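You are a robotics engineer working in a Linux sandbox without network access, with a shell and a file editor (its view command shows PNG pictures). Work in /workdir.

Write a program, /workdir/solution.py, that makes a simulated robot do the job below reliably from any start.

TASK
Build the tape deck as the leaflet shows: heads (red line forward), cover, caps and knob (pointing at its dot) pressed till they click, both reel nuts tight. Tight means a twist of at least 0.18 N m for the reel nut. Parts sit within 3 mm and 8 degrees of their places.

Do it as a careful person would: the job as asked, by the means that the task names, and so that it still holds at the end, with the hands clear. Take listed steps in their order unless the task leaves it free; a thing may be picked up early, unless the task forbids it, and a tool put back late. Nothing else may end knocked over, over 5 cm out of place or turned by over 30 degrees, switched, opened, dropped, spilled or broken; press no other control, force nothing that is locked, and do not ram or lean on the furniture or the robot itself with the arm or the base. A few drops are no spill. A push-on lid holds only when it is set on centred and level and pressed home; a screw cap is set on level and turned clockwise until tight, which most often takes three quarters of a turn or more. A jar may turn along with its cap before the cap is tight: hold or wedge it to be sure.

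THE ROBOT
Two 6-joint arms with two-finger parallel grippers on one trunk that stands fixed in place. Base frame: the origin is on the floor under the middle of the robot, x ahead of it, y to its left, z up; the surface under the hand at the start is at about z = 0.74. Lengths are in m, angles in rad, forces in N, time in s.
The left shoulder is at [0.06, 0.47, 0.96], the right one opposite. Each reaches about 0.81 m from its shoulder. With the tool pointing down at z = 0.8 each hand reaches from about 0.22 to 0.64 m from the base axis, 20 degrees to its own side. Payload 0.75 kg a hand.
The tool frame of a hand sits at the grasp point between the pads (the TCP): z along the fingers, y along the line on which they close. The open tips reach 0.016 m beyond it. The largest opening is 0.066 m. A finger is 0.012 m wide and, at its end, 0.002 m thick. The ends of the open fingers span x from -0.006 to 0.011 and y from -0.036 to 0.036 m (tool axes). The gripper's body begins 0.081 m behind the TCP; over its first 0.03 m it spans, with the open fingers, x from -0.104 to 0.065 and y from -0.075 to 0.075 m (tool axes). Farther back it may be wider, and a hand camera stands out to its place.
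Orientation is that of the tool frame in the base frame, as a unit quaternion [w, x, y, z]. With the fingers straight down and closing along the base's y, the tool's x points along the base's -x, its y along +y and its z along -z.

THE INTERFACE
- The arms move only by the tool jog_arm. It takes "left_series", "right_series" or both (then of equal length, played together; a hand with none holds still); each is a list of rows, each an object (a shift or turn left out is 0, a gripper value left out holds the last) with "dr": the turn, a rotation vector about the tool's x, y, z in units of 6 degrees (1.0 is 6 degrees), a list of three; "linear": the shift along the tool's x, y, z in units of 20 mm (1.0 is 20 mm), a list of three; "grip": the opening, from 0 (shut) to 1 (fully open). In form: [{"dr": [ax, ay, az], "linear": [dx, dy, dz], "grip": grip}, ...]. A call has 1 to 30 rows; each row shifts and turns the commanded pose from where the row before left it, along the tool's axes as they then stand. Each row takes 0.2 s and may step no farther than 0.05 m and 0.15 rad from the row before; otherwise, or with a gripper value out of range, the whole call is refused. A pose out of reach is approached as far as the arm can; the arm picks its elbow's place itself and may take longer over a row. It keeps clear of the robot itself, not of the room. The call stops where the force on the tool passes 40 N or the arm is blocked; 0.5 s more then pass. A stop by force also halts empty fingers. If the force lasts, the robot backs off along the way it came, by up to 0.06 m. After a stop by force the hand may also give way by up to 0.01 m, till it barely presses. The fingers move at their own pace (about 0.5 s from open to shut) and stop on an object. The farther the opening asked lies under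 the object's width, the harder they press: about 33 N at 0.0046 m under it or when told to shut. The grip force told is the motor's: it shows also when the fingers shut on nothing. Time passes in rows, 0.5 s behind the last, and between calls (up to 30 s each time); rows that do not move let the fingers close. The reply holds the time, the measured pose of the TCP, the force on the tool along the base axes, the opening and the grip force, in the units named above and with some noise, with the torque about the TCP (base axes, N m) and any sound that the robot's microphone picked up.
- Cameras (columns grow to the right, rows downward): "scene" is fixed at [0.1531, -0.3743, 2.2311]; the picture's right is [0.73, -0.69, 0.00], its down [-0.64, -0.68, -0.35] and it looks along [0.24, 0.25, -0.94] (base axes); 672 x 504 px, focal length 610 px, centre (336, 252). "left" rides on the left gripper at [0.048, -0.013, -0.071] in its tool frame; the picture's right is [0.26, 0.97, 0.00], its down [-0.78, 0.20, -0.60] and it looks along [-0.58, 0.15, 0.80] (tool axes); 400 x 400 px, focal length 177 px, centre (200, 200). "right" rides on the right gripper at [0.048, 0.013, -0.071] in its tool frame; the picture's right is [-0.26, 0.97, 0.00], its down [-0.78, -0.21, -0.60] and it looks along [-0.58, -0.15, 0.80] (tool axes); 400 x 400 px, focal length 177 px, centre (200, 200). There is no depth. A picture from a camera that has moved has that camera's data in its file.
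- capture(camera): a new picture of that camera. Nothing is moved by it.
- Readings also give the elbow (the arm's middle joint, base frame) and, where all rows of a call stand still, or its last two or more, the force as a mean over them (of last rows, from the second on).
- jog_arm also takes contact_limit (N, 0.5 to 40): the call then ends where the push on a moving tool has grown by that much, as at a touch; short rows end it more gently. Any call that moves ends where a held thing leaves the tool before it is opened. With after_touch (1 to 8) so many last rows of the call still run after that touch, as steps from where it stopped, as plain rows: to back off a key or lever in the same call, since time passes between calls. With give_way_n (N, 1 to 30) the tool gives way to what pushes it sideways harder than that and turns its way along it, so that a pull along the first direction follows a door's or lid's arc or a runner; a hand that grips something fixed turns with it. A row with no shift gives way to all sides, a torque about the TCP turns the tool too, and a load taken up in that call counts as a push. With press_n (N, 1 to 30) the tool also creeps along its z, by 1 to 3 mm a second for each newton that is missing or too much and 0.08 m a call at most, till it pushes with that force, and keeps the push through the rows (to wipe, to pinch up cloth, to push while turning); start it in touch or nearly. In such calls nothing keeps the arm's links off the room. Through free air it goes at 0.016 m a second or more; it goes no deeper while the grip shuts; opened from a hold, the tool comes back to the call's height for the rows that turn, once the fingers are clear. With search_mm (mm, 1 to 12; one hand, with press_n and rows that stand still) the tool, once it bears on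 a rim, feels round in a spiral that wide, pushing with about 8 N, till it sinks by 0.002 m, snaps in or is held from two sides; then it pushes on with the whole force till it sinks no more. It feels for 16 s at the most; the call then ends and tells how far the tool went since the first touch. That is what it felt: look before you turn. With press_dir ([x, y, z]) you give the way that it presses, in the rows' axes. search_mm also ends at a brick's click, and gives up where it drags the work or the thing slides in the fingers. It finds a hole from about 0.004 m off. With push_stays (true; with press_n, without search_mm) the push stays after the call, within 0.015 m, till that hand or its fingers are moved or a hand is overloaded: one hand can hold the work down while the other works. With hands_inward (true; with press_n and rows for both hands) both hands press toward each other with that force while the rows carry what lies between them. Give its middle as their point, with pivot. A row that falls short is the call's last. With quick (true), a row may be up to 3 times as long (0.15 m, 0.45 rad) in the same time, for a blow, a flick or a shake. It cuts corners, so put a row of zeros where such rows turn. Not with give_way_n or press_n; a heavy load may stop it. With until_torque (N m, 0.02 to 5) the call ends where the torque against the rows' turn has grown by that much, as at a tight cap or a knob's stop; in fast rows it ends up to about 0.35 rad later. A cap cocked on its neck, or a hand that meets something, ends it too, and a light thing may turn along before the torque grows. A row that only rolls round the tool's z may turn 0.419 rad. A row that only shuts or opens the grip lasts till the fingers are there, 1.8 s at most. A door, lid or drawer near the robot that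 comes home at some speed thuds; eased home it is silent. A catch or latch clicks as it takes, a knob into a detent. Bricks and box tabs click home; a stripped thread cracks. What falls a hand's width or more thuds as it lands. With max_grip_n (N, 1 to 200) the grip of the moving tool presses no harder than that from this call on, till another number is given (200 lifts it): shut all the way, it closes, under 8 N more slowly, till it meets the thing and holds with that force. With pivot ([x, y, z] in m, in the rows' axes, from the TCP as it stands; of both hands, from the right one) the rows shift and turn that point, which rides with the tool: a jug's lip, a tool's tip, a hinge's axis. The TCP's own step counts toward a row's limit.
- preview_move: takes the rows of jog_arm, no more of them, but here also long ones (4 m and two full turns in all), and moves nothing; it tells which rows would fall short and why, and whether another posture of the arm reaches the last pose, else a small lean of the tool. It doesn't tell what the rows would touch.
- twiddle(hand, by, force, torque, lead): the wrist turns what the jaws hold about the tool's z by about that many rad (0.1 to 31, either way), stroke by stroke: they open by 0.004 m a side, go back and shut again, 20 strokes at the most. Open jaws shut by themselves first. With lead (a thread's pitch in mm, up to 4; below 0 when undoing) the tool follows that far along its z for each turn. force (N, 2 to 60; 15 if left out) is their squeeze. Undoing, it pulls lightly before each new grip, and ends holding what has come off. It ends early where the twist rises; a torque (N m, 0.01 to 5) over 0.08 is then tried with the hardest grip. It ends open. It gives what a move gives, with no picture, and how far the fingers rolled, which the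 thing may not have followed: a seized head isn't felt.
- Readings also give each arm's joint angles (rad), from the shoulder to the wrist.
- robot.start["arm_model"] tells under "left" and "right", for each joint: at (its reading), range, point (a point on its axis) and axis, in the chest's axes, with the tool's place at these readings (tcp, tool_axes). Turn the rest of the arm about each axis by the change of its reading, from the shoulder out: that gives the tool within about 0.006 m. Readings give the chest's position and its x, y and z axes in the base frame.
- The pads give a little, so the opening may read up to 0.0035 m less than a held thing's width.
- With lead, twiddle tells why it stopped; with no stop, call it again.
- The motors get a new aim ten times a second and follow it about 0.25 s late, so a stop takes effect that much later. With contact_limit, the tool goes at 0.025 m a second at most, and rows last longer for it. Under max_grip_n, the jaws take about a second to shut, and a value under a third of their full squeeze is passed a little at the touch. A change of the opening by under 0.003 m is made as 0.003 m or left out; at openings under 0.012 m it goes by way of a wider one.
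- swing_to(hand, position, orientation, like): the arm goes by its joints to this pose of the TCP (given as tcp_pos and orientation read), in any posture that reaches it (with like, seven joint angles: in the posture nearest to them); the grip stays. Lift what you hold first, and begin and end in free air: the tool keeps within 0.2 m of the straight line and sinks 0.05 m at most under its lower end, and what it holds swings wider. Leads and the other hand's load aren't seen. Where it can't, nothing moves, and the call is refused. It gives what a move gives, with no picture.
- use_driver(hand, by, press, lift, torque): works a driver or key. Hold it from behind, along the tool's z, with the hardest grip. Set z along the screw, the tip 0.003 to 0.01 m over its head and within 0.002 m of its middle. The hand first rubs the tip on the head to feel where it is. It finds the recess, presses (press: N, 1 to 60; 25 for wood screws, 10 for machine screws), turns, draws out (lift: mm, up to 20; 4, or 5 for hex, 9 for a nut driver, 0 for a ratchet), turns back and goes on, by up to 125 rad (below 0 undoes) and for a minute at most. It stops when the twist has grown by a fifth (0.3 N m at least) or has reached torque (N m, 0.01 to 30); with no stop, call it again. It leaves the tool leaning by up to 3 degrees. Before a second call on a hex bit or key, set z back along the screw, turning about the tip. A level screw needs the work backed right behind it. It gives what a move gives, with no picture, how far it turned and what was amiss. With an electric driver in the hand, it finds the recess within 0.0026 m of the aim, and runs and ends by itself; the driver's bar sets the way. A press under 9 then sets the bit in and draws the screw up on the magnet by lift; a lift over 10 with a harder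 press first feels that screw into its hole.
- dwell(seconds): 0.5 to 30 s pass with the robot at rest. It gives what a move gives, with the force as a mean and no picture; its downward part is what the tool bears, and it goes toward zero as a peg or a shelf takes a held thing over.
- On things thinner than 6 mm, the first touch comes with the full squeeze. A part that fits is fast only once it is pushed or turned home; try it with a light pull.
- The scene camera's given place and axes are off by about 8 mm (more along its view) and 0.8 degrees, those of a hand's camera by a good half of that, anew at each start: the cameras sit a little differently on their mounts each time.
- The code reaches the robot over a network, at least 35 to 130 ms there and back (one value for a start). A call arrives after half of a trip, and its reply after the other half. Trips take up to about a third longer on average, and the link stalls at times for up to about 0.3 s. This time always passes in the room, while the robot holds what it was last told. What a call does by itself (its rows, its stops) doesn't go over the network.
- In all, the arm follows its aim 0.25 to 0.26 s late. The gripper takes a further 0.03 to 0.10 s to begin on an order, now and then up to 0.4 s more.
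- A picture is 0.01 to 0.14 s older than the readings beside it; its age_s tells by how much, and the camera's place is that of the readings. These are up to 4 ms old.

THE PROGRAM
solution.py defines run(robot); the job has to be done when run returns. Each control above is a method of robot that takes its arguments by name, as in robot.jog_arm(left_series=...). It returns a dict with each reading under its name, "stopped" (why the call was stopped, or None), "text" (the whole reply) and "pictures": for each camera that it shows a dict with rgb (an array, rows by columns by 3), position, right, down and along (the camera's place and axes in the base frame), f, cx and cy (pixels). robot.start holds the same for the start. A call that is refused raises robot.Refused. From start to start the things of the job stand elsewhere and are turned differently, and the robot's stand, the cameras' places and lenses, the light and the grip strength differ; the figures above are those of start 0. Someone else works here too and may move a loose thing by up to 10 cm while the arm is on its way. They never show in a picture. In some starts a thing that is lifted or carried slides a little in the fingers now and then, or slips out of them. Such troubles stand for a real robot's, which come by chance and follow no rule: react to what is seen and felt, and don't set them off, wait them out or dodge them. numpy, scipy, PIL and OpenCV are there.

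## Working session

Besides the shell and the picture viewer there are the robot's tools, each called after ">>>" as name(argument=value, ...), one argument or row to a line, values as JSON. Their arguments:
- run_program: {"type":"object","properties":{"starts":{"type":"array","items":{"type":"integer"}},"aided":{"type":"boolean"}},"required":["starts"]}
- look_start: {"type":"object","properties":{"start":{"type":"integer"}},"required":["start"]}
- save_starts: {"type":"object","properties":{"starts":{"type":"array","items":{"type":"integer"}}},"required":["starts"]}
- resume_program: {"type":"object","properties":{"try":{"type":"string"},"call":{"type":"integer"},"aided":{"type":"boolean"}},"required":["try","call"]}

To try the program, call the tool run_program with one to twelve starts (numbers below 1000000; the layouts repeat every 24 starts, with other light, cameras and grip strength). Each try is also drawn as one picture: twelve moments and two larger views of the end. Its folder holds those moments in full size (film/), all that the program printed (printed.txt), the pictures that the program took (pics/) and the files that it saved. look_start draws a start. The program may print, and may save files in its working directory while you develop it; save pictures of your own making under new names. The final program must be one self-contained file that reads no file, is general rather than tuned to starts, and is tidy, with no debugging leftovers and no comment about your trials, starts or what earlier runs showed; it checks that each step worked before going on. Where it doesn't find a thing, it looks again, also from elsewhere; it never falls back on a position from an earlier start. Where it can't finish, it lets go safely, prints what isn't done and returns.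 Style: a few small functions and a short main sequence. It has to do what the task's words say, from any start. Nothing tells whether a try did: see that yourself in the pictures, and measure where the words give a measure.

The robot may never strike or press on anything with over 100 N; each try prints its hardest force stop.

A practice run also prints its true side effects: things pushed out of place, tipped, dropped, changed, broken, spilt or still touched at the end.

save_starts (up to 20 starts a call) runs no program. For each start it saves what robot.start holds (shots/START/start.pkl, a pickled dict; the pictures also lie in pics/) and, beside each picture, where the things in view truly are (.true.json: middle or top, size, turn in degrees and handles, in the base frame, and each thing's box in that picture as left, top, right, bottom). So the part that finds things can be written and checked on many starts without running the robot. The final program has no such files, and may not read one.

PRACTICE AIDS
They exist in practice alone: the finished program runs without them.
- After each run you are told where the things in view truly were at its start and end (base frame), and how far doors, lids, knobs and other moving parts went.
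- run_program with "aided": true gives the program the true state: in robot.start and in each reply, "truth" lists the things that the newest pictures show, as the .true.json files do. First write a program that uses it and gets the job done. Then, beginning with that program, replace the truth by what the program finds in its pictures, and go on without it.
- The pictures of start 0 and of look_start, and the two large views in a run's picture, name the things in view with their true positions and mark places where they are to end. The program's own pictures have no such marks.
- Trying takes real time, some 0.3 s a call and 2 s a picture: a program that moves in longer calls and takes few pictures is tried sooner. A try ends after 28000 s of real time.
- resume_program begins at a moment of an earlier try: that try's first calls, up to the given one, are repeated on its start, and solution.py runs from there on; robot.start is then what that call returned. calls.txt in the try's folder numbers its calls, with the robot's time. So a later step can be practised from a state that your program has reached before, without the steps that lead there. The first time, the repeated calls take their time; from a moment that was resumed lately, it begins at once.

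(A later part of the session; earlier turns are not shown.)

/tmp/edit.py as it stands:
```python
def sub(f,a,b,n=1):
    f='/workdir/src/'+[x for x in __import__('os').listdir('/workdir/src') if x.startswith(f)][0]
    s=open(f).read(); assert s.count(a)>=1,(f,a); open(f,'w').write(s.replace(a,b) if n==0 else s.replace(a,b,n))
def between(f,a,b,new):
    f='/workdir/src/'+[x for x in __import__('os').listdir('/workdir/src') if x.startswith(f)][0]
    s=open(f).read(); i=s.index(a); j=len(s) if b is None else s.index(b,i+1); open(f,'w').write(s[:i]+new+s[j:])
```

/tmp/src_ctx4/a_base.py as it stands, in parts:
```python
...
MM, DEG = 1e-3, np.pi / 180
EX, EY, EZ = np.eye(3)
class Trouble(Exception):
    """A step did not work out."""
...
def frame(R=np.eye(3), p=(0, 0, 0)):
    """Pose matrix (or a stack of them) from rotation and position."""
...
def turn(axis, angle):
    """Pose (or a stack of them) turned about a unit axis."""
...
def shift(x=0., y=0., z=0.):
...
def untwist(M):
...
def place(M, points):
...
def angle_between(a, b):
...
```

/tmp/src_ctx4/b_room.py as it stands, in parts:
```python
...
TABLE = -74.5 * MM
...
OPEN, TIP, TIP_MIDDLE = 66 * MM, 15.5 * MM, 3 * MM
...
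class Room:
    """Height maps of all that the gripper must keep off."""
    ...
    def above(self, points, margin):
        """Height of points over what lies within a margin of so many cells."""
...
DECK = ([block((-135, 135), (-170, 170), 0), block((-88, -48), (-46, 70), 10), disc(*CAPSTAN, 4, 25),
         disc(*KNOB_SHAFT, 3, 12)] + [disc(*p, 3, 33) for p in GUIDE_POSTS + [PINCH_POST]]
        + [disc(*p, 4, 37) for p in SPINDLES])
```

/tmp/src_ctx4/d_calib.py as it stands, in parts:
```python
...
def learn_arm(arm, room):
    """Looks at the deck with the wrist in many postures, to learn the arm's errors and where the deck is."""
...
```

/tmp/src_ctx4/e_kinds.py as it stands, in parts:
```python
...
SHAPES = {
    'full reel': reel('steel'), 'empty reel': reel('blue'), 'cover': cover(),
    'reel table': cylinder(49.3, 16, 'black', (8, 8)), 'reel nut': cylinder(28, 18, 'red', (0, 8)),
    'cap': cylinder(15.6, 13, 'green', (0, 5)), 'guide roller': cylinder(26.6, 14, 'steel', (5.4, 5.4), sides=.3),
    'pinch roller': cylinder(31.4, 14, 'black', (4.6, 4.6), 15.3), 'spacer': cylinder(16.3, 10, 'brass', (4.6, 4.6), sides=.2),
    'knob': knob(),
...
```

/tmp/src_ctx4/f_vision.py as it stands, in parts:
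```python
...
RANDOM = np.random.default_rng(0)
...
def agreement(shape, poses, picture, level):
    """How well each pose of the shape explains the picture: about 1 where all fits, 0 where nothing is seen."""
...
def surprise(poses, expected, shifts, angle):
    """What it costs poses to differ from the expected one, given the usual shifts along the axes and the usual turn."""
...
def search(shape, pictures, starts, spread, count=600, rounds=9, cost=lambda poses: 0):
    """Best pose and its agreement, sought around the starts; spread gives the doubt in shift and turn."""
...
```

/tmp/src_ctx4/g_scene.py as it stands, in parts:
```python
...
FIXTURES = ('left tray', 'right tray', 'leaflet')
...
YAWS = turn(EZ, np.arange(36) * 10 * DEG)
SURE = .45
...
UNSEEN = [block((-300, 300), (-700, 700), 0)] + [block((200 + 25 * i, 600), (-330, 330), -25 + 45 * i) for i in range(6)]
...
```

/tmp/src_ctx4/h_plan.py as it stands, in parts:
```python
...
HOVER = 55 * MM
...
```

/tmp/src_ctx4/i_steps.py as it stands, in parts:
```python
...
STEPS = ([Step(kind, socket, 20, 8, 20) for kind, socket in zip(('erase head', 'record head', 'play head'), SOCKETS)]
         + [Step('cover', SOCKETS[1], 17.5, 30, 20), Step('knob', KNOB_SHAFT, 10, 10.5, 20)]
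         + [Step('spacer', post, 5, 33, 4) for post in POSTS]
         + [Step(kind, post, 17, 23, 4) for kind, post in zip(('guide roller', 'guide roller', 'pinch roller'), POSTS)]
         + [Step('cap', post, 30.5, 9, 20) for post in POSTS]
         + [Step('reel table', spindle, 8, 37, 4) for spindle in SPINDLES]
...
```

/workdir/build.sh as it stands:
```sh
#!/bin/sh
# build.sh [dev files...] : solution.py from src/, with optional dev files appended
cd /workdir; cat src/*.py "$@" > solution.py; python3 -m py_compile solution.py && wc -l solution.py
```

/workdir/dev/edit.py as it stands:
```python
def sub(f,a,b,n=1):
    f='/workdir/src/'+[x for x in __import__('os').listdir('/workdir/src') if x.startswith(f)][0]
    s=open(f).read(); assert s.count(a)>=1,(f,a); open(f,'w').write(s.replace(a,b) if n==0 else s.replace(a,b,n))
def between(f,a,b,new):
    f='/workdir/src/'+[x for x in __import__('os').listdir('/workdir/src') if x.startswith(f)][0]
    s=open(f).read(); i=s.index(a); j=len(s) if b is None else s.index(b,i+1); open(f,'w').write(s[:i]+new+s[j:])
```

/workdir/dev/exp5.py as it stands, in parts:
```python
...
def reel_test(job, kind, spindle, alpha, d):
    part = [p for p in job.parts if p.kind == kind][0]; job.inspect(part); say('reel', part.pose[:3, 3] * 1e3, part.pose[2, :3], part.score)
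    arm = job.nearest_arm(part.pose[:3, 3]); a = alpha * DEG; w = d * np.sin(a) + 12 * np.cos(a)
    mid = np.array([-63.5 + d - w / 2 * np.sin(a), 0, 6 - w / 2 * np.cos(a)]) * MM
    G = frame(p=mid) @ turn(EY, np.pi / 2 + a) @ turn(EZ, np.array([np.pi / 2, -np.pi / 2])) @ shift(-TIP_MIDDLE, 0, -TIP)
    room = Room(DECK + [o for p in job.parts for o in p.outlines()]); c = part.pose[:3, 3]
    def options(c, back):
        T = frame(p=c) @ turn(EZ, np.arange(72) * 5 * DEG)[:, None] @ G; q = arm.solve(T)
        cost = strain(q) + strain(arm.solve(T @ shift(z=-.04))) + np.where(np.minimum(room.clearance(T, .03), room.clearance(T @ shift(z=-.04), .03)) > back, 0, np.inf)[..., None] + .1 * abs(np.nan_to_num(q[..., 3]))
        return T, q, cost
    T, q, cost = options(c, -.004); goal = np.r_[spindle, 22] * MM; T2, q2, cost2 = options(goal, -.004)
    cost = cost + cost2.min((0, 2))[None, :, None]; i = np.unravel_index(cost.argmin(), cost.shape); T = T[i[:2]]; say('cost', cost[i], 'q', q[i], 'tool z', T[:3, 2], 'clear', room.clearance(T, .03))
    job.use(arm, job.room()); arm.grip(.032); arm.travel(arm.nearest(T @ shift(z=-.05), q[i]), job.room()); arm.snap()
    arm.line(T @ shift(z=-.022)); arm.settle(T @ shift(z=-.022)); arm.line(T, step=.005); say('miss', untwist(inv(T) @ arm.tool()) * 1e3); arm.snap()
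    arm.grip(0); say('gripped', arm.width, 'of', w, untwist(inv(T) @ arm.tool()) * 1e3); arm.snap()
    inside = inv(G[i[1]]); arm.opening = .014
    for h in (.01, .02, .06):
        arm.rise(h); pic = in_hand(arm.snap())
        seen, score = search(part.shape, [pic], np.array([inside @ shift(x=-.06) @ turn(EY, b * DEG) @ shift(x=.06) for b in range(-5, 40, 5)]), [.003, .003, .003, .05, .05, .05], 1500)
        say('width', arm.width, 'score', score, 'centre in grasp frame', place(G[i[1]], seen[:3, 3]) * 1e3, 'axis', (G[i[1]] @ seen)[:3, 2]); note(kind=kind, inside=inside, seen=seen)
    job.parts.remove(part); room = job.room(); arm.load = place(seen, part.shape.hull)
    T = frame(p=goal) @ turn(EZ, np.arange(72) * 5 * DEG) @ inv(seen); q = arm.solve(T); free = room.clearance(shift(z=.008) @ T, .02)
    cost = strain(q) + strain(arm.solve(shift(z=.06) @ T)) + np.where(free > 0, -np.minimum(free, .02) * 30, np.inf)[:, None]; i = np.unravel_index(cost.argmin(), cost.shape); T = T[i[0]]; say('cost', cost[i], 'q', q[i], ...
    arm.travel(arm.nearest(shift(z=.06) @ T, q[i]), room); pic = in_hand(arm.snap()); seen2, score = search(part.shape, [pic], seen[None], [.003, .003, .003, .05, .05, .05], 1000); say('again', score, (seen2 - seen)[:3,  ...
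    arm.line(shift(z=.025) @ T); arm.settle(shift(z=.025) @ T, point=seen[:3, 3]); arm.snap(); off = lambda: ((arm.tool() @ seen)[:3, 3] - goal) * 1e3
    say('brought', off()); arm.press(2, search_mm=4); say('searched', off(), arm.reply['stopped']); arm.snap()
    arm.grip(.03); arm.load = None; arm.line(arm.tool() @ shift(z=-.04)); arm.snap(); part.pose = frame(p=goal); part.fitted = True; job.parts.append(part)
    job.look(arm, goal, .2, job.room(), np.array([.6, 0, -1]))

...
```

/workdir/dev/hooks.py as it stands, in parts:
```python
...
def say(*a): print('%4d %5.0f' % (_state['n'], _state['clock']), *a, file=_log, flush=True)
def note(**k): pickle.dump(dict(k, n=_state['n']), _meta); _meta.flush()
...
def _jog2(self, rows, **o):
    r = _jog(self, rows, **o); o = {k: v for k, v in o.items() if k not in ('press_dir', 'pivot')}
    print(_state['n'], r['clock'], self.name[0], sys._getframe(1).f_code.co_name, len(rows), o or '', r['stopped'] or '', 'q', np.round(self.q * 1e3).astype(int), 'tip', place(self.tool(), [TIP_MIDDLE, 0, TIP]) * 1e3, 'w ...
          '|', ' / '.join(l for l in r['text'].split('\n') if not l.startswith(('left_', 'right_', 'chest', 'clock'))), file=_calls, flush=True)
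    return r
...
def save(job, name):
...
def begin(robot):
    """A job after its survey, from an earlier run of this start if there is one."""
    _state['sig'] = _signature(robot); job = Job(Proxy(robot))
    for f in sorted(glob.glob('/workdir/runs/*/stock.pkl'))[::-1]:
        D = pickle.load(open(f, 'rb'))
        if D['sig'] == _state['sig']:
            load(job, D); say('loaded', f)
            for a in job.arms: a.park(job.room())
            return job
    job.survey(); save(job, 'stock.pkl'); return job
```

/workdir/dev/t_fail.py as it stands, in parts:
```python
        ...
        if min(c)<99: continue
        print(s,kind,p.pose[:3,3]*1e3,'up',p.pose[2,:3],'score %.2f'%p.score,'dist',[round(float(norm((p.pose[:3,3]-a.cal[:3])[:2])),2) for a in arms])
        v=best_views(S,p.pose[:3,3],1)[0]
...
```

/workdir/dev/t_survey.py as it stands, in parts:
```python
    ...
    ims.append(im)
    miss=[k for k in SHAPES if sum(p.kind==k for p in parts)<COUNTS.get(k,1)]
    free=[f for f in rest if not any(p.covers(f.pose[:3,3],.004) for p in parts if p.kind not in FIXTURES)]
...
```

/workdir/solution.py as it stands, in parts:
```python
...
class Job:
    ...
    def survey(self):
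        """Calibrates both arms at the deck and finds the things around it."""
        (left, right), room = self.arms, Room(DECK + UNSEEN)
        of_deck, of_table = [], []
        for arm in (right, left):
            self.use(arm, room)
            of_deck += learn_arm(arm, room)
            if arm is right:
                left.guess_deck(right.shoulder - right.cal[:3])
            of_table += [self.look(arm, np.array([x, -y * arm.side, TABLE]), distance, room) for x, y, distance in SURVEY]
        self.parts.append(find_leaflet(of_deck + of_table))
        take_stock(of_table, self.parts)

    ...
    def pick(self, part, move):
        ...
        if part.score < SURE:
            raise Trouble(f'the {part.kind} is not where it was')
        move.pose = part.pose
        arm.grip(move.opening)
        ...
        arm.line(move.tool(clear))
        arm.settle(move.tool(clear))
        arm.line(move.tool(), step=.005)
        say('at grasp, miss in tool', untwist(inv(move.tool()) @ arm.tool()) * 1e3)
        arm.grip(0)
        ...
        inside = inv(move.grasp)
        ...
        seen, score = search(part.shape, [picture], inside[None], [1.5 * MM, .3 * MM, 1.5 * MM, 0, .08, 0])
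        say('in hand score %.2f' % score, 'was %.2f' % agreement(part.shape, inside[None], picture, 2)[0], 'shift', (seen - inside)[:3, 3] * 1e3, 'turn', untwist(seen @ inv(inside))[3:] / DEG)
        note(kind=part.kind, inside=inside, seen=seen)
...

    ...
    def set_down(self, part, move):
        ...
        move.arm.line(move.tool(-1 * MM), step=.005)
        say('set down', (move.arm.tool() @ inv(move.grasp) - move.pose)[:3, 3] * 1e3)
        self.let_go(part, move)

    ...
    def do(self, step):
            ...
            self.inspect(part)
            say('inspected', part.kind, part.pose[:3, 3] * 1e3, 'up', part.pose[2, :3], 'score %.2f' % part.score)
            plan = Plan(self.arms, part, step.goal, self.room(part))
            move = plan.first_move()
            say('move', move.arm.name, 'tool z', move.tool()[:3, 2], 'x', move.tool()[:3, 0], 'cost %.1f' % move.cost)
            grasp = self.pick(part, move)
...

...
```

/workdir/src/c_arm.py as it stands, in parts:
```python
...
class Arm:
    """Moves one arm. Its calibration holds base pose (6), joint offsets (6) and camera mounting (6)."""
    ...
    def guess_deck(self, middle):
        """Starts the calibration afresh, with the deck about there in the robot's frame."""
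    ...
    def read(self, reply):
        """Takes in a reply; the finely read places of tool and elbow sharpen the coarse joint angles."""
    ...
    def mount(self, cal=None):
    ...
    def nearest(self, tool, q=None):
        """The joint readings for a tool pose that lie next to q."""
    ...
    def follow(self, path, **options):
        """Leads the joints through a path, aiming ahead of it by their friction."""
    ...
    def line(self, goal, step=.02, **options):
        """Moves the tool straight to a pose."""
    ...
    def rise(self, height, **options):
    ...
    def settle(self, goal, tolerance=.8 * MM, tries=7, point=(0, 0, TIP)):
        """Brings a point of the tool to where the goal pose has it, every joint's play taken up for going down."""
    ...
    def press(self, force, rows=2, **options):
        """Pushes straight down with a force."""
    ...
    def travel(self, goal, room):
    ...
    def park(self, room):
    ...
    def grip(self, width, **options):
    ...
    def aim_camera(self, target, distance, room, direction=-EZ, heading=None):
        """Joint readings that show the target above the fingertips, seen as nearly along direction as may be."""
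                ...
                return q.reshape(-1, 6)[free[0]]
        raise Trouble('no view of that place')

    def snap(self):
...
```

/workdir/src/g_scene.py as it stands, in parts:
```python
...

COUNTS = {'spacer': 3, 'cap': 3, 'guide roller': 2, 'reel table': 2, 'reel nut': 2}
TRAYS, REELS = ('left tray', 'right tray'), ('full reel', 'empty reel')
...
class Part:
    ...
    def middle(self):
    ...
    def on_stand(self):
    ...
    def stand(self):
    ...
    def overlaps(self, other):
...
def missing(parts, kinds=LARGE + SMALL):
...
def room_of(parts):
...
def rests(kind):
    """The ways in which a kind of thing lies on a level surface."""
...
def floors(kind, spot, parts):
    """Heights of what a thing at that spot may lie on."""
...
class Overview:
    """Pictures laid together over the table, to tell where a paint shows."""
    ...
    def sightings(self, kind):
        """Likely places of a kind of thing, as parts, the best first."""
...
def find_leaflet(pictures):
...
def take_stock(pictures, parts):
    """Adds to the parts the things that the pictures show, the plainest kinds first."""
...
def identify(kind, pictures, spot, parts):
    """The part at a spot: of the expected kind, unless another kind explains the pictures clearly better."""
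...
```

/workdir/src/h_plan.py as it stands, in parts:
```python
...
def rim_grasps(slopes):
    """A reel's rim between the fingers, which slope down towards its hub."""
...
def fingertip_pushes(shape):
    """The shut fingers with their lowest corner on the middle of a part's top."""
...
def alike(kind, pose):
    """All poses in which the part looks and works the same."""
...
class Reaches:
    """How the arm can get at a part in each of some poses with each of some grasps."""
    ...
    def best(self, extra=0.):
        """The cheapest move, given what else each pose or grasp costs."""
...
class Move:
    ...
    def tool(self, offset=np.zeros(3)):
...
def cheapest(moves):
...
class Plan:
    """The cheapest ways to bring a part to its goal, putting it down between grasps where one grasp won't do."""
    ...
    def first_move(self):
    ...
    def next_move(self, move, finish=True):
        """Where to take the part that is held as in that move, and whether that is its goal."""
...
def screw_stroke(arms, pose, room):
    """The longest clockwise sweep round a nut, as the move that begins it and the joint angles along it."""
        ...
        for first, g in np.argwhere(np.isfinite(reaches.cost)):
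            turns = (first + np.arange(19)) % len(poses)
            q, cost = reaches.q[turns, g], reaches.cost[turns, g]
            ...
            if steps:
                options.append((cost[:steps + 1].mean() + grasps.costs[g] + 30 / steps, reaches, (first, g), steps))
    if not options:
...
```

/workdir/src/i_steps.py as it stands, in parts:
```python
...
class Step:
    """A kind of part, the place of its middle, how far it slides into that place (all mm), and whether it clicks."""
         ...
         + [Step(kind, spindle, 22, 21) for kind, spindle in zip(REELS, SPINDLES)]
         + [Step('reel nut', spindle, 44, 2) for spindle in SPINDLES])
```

```bash
cd /workdir && cat > src/j_job.py <<'E'


# ---------------------------------------------------------------- keeping track of the parts

SURVEY = [(.15, .1, .33), (-.19, .06, .28), (-.14, .28, .27), (-.12, .48, .27), (.02, .38, .27), (.16, .46, .27), (.14, .26, .27)]


def slanted(azimuth, slope=.8):
    return np.array([slope * np.cos(azimuth), slope * np.sin(azimuth), -1])


class Bench:
    """The two arms and all that is known about the things before them."""

    def __init__(self, robot):
        self.arms, self.parts = (Arm(robot, 'left'), Arm(robot, 'right')), []

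    def room(self, without=None):
        return room_of([p for p in self.parts if p is not without])

    def use(self, arm, room):
        """Opens this arm's hand and gets the other arm out of its way."""
        self.arms[arm is self.arms[0]].park(room)
        arm.grip(OPEN)

    def nearest_arm(self, spot):
        return min(self.arms, key=lambda arm: norm(arm.cal[:3] - spot))

    def look(self, views, room, arm=None):
        """Pictures for those of the views (target, distance, direction) that an arm can get."""
        pictures = []
        for target, distance, direction in views:
            looker = arm or self.nearest_arm(target)
            self.use(looker, room)
            try:
                looker.travel(looker.aim_camera(target, distance, room, direction), room)
                pictures.append(looker.snap())
            except Trouble as trouble:
                print(f'One view is left out: {trouble}.')
        if not pictures:
            raise Trouble('no view of that place')
        return pictures

    def survey(self):
        """Calibrates both arms at the deck and finds the things around it."""
        (left, right), room = self.arms, Room(DECK + UNSEEN)
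        of_deck, of_table = [], []
        for arm in (right, left):
            self.use(arm, room)
            of_deck += learn_arm(arm, room)
            if arm is right:
                left.guess_deck(right.shoulder - right.cal[:3])
            of_table += self.look([(np.array([x, -y * arm.side, TABLE]), far, -EZ) for x, y, far in SURVEY], room, arm)
        self.parts.append(find_leaflet(of_deck + of_table))
        take_stock(of_table, self.parts)

    def close_views(self, spot, size, sides):
        """Views of a spot from so many sides, as seen from the nearest arm; None is from above."""
        arm = self.nearest_arm(spot)
        outward = np.arctan2(*(spot - arm.cal[:3])[1::-1])
        return [(spot, .14 + .3 * size, -EZ if side is None else slanted(outward + side * arm.side)) for side in sides]

    def inspect(self, suspect):
        """Looks at a part from close by, puts the records right, and returns what truly lies there, if anything."""
        sides = (.9, -.9, 2.6, None) if suspect.kind.endswith(('head', 'cover')) else (.9, -.9, None)
        pictures = self.look(self.close_views(suspect.middle, suspect.shape.scale, sides), self.room())
        self.parts = [p for p in self.parts if p is not suspect]
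        part = identify(suspect.kind, pictures, suspect.middle, self.parts)
        say('inspected', suspect.kind, suspect.middle * 1e3, '->', part.kind, part.middle * 1e3, 'up', part.pose[2, :3], 'score %.2f' % part.score)
        note(inspected=part.kind, pose=part.pose, score=part.score, views=[p.n for p in pictures])
        if part.score < SURE or any(p.fitted and p.kind == part.kind and p.overlaps(part) for p in self.parts):
            return None
        part.checked = True
        self.keep(part)
        return part

    def keep(self, part):
        for new in [part] + [part.stand()] * part.on_stand():
            self.parts = [p for p in self.parts if p.fitted or not p.overlaps(new)] + [new]

    def search_views(self, near):
        """Ever wider sets of views for seeking a part."""
        if near is not None:
            yield [(near, .24, direction) for direction in (slanted(1.2, .5), slanted(-1.2, .5), -EZ)]
        yield [(np.r_[reel.middle[:2], TABLE] - .045 * slanted(a, 1) * [1, 1, 0], .2, slanted(a, 1.2))
               for reel in self.parts if reel.on_stand() for a in (-1.8, -.6, .6, 1.8)] or [(np.zeros(3), .25, -EZ)]
        for azimuth in (.8, -.8, 2.4):
            yield [(np.array([x, side * y, TABLE]), .85 * far, slanted(side * azimuth, .5))
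                   for side in (1, -1) for x, y, far in SURVEY + [(0, .05, .3), (.05, .6, .3)]]

    def seek(self, kind, near=None):
        """Looks again from other places and sides till no part of that kind is missing."""
        mirages = []
        for views in self.search_views(near):
            if not missing(self.parts, [kind]):
                return
            known = [p for p in self.parts if p.checked or p.kind not in SMALL]
            suspects = Overview(self.look(views, self.room()), known, True).sightings(kind)
            say('seek', kind, len(views), [(s.middle * 1e3, round(float(s.score), 2)) for s in suspects])
            for suspect in [s for s in suspects if not any(s.overlaps(m) for m in mirages)][:3]:
                if missing(self.parts, [kind]) and not self.inspect(suspect):
                    mirages.append(suspect)

    def find(self, kind, near):
        """A loose part of that kind, the one nearest to a point, as it lies now."""
        for _ in range(4):
            loose = [p for p in self.parts if p.kind == kind and not p.fitted]
            suspect = min(loose, key=lambda p: norm(p.middle - near), default=None)
            part = suspect and self.inspect(suspect)
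            if part and part.kind == kind:
                return part
            self.seek(kind, suspect and suspect.middle)
        raise Trouble(f'no {kind} is to be found')

    def examine(self, step, arm):
        """The part as it sits at a step's place, or None if it is not there."""
        shape, spot = SHAPES[step.kind], step.goal[:3, 3]
        pictures = self.look(self.close_views(spot, shape.scale, (.9, -.9)), self.room())
        starts = shift(z=np.linspace(-8 * MM * (step.kind == 'reel nut'), step.slide, 12)) @ step.goal
        yaw = .15 if len(alike(step.kind, step.goal)) == 1 else 0
        part = Part(step.kind, *search(shape, pictures, starts, [MM, MM, 2 * MM, 0, 0, yaw]))
        say('examined', step.kind, untwist(inv(step.goal) @ part.pose) * np.repeat([1e3, 1 / DEG], 3), 'score %.2f' % part.score)
        note(examined=step.kind, pose=part.pose, score=part.score, views=[p.n for p in pictures])
        return part if part.score > LIKELY else None


# ---------------------------------------------------------------- handling one part

def approach(move, hull):
    """Brings the open fingers from hovering to either side of the part."""
    arm = move.arm
    arm.grip(move.opening)
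    tip = place(move.tool(), [TIP_MIDDLE, 0, TIP])
    clear = move.tool(move.way * (((place(move.pose, hull) - tip) @ move.way).max() + 3 * MM))
    arm.line(clear)
    arm.settle(clear)
    for _ in range(3):
        arm.line(move.tool(), step=.005)
        if (arm.tool() - move.tool())[:3, 3] @ move.way < 1.5 * MM:
            break
    say('at grasp, miss in tool', untwist(inv(move.tool()) @ arm.tool()) * 1e3)


def withdraw(move):
    move.arm.grip(move.opening)
    move.arm.line(frame(p=HOVER * move.way) @ move.arm.tool())


def gauge(part, move, trust=False):
    """Corrects the grasp by a picture of the part in the fingers; returns whether the part sat otherwise."""
    picture, expected = move.arm.snap(), inv(move.grasp)
    picture.camera, picture.view = move.arm.mount(), inv(move.arm.mount())
    spread = [3 * MM, 3 * MM, 3 * MM, .05, .05, .05] if part.kind in REELS else [3 * MM, .3 * MM, 3 * MM, 0, .15, 0]
    seen, score = search(part.shape, [picture], expected[None], spread, 1000,
                         cost=lambda poses: surprise(poses, expected, np.array(spread[:3]) / 2, .08))
    slid = norm(seen[:3, 3] - expected[:3, 3]) > 3.5 * MM or angle_between(seen[:3, 2], expected[:3, 2]) > 7 * DEG
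    say('gauge %.2f' % score, 'was %.2f' % agreement(part.shape, expected[None], picture, 2)[0], 'shift', (seen - expected)[:3, 3] * 1e3, 'turn', untwist(seen @ inv(expected))[3:] / DEG, 'SLID' * int(slid), 'w %.1f' % (move.arm.width * 1e3))
    note(gauge=part.kind, inside=expected, seen=seen, score=score)
    if slid or trust or part.kind in REELS:
        move.grasp = inv(seen)
    move.arm.load = place(inv(move.grasp), part.shape.hull)
    return slid


def pick(bench, part, move):
    """Grasps and lifts the part; the move's grasp then tells how it is held."""
    arm, room = move.arm, bench.room()
    bench.use(arm, room)
    arm.travel(arm.nearest(move.tool(HOVER * move.way), move.q), room)
    spin = 0 if len(alike(part.kind, part.pose)) > 1 and abs(part.pose[2, 2]) > .99 else .03
    pose, score = search(part.shape, [arm.snap()], move.pose[None], [2 * MM, 2 * MM, 0, 0, 0, spin])
    say('hover', part.kind, 'score %.2f' % score, 'moved', (pose - move.pose)[:3, 3] * 1e3)
    if score < LIKELY:
        raise Trouble('it is no longer where it was')
    part.pose = move.pose = pose
    approach(move, part.shape.hull)
    arm.grip(0)
    say('gripped', arm.width * 1e3, 'of %.1f' % (move.width * 1e3), 'miss in tool', untwist(inv(move.tool()) @ arm.tool()) * 1e3)
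    inside = inv(move.grasp)
    inside[[0, 2], 3] = place(inv(arm.tool()), part.middle)[[0, 2]]
    if part.kind in REELS:
        level = rim_grasps([-4]).frames
        inside = frame(p=(inside - inv(move.grasp))[:3, 3]) @ inv(level[np.argmax(level[:, 2, 1] * move.grasp[2, 1])])
        move.width = 12 * MM
    if not -5.5 * MM < arm.width - move.width < 4 * MM:
        withdraw(move)
        raise Trouble('the fingers did not close on it properly')
    move.grasp, arm.opening, arm.load = inv(inside), move.width, place(inside, part.shape.hull)


def height_over(move):
    """How far the held part is above the move's place."""
    return (move.arm.tool() @ inv(move.grasp) - move.pose)[2, 3]


def line_up(part, move, height):
    """Holds the part steady at that height over the move's place."""
    move.arm.line(move.tool(height * EZ))
    ok = move.arm.settle(move.tool(height * EZ), point=place(inv(move.tool()), move.pose[:3, 3] - EZ * part.shape.size[2] / 2))
    say('lined up', ok, (move.arm.tool() @ inv(move.grasp) - move.pose)[:3, 3] * 1e3)


def set_down(part, move):
    line_up(part, move, 4 * MM)
    move.arm.line(move.tool(-1.5 * MM * EZ), step=.005)
    say('set down', (move.arm.tool() @ inv(move.grasp) - move.pose)[:3, 3] * 1e3)
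    part.pose = move.pose
    withdraw(move)


def insert(part, move, step):
    """Feels the part into its place, pushes it home and lets go."""
    arm, release = move.arm, move.pose[2, 3] - step.goal[2, 3]
    move.pose[2, 3] = step.goal[2, 3]
    for reach in (4, 7, 10):
        line_up(part, move, step.slide + 5 * MM)
        arm.clicked = False
        arm.press(step.force, search_mm=reach)
        say('searched', arm.clicked, (arm.tool() @ inv(move.grasp) - move.pose)[:3, 3] * 1e3, arm.reply['stopped'] and 'sank')
        if not arm.clicked and height_over(move) < step.slide - 3 * MM and (step.clicks or height_over(move) > release + 2 * MM):
            arm.press(step.force, 12)
            say('pressed', arm.clicked, (arm.tool() @ inv(move.grasp) - move.pose)[:3, 3] * 1e3)
        if arm.clicked or height_over(move) < max(step.slide - 4 * MM, 2 * MM):
            part.pose = step.goal
            return withdraw(move)
        arm.rise(.02)
        gauge(part, move, trust=True)
    raise Trouble('it does not go in')


def deliver(bench, part, plan, move, step, finish=True):
    """Carries the held part to its goal or to a stop on the way; returns whether it was the goal."""
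    arm = move.arm
    for _ in range(3):
        move, final = plan.next_move(move, finish)
        say('next', final, move.pose[:3, 3] * 1e3, 'up', move.pose[2, :3], 'tool z', move.tool()[:3, 2], 'cost %.1f' % move.cost)
        arm.travel(arm.nearest(move.tool(HOVER * EZ), move.q), plan.room)
        if not gauge(part, move):
            break
    if final:
        insert(part, move, step)
    else:
        set_down(part, move)
    return final


def carry(bench, part, step, whim):
    """Takes the part one grasp further; returns whether it is then at its goal."""
    plan = Plan(bench.arms, part, step, bench.room(part), whim)
    move = plan.first_move()
    arm = move.arm
    say('move', arm.name, 'tool z', move.tool()[:3, 2], 'x', move.tool()[:3, 0], 'way', move.way, 'cost %.1f' % move.cost)
    pick(bench, part, move)
    try:
        arm.line(frame(p=HOVER * move.lift) @ arm.tool())
        gauge(part, move)
        return deliver(bench, part, plan, move, step)
    except Trouble:
        if arm.load is not None:
            arm.rise(.02)
            deliver(bench, part, plan, move, step, finish=False)
        else:
            spot = arm.tool()[:3, 3]
            part.pose = shift(*spot[:2], floors(part.kind, spot, [])[-1]) @ rests(part.kind)[0]
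        raise


def push_home(bench, part, whim):
    """Presses on the part's top with the shut fingers; returns whether it clicked."""
    room, pushes = bench.room(part), fingertip_pushes(part.shape)
    chance = whim * RANDOM.random((len(YAWS), len(pushes.frames)))
    move = cheapest(Reaches(arm, part.pose @ YAWS, pushes, room).best(chance) for arm in bench.arms)
    if np.isinf(move.cost):
        raise Trouble('no way to press on it')
    arm = move.arm
    bench.use(arm, room)
    arm.travel(arm.nearest(move.tool(HOVER * EZ), move.q), bench.room())
    arm.grip(0)
    arm.line(move.tool(3 * MM * EZ))
    arm.settle(move.tool(3 * MM * EZ))
    arm.clicked = False
    arm.press(25, 14)
    say('pushed home', arm.clicked, untwist(inv(move.tool()) @ arm.tool()) * 1e3)
    arm.rise(HOVER)
    return arm.clicked


def tighten(bench, nut):
    """Turns the nut clockwise, stroke by stroke, till it twice resists."""
    pose = shift(*nut.middle[:2], NUT_TIGHT)
    room = bench.room(nut)
    move, sweep = screw_stroke(bench.arms, pose, room)
    arm, resisted = move.arm, 0
    say('stroke', arm.name, 'sweep %.0f' % (sweep / DEG), 'tool z', move.tool()[:3, 2], 'cost %.1f' % move.cost)
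    bench.use(arm, room)
    arm.travel(arm.nearest(move.tool(HOVER * EZ), move.q), bench.room())
    approach(move, nut.shape.hull + 7 * MM * EZ)
    path = [move.q]
    for angle in np.linspace(0, sweep, 27):
        path.append(arm.nearest(move.pose @ turn(EZ, -angle) @ move.grasp, path[-1]))
    for _ in range(int(50 / sweep)):
        arm.grip(0)
        start = arm.tool()
        stopped = arm.follow(path[2:], until_torque=.3, press_n=3, press_dir=(-start[2, :3]).tolist())['stopped']
        say('turned', untwist(arm.tool() @ inv(start))[3:] / DEG, 'tip', place(arm.tool(), [TIP_MIDDLE, 0, TIP]) * 1e3, 'w %.1f' % (arm.width * 1e3), arm.reply[arm.name + '_force'], arm.reply[arm.name + '_ft_torque'], stopped)
        arm.grip(move.opening)
        resisted = resisted + 1 if stopped else 0
        if resisted == 2:
            break
        arm.follow(path[1 + np.argmin(abs(np.array(path[1:]) - arm.q).sum(1)):0:-2] + path[1:2])
    withdraw(move)
    return resisted == 2


# ---------------------------------------------------------------- the job

def fit(bench, step, whim):
    """Brings a part to the step's place and makes sure that it sits there."""
    part = bench.find(step.kind, step.goal[:3, 3])
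    for _ in range(5):
        if carry(bench, part, step, whim):
            break
        part = bench.find(step.kind, part.middle)
    else:
        raise Trouble('it does not get to its place')
    clicked = any(arm.clicked for arm in bench.arms)
    for attempt in range(3):
        seen = bench.examine(step, None)
        if not seen:
            raise Trouble('it is not at its place')
        part.pose = seen.pose
        if not step.clicks or clicked:
            break
        clicked = push_home(bench, part, attempt)
    if step.kind == 'reel nut':
        tighten(bench, part)
        bench.examine(step, None)
    elif part.middle[2] - step.goal[2, 3] > 2.5 * MM:
        raise Trouble('it is not down')
    part.fitted = part.checked = True


def do_step(bench, step):
    for attempt in range(5):
        for arm in bench.arms:
            arm.clicked = False
        try:
            return fit(bench, step, attempt)
        except Trouble as trouble:
            print(f'The {step.kind}: {trouble}.')
            say('TROUBLE', trouble)
    raise Trouble(f'the {step.kind} cannot be fitted')


def run(robot):
    bench = Bench(robot)
    bench.survey()
    for step in STEPS:
        do_step(bench, step)
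E
python3 - <<'E'
exec(open('/workdir/dev/edit.py').read())
sub('i_',"Step('reel nut', spindle, 44, 2)","Step('reel nut', spindle, 43.5, 2.5)")
sub('h_',"np.arange(19)","np.arange(13)")
sub('h_',"30 / steps","20 / steps")
s=open('/workdir/dev/hooks.py').read().replace('Job(Proxy','Bench(Proxy')
open('/workdir/dev/hooks.py','w').write(s)
E
cat > dev/exp7.py <<'E'
def run(robot):
    bench = begin(robot)
    say('missing', missing(bench.parts))
    for kind in missing(bench.parts):
        bench.seek(kind)
    say('missing', missing(bench.parts))
    for p in sorted([p for p in bench.parts if p.kind not in FIXTURES and not p.checked], key=lambda p: p.middle[1]):
        if p in bench.parts:
            try:
                q = bench.inspect(p)
                if not q or q.kind != p.kind: say('LOST', p.kind); bench.seek(p.kind, p.middle)
            except Trouble as e: say('TROUBLE', e)
    say('missing', missing(bench.parts))
    save(bench, 'inspected.pkl')
E
./build.sh dev/hooks.py dev/exp7.py && sed -i 's/for k in SHAPES if sum(p.kind==k for p in parts)<COUNTS.get(k,1)\]/for k in missing(parts)]/; /^_adopt/,+2d; /free=\[f for f in rest/d' dev/t_survey.py && sed -i "s/,'false',.*$/)/" dev/t_survey.py && time python3 dev/t_survey.py 14.24 14.25 14.27
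```

```text
1687 solution.py
24 7.8s missing [] low [('leaflet', 0.29), ('erase head', 0.66), ('full reel', 0.89)]
25 8.0s missing [] low [('leaflet', 0.34), ('full reel', 0.83), ('spacer', 0.9)]
27 8.1s missing [] low [('leaflet', 0.29), ('pinch roller', 0.81), ('empty reel', 0.85)]
real	0m25.861s
user	0m37.143s
sys	0m0.660s
```

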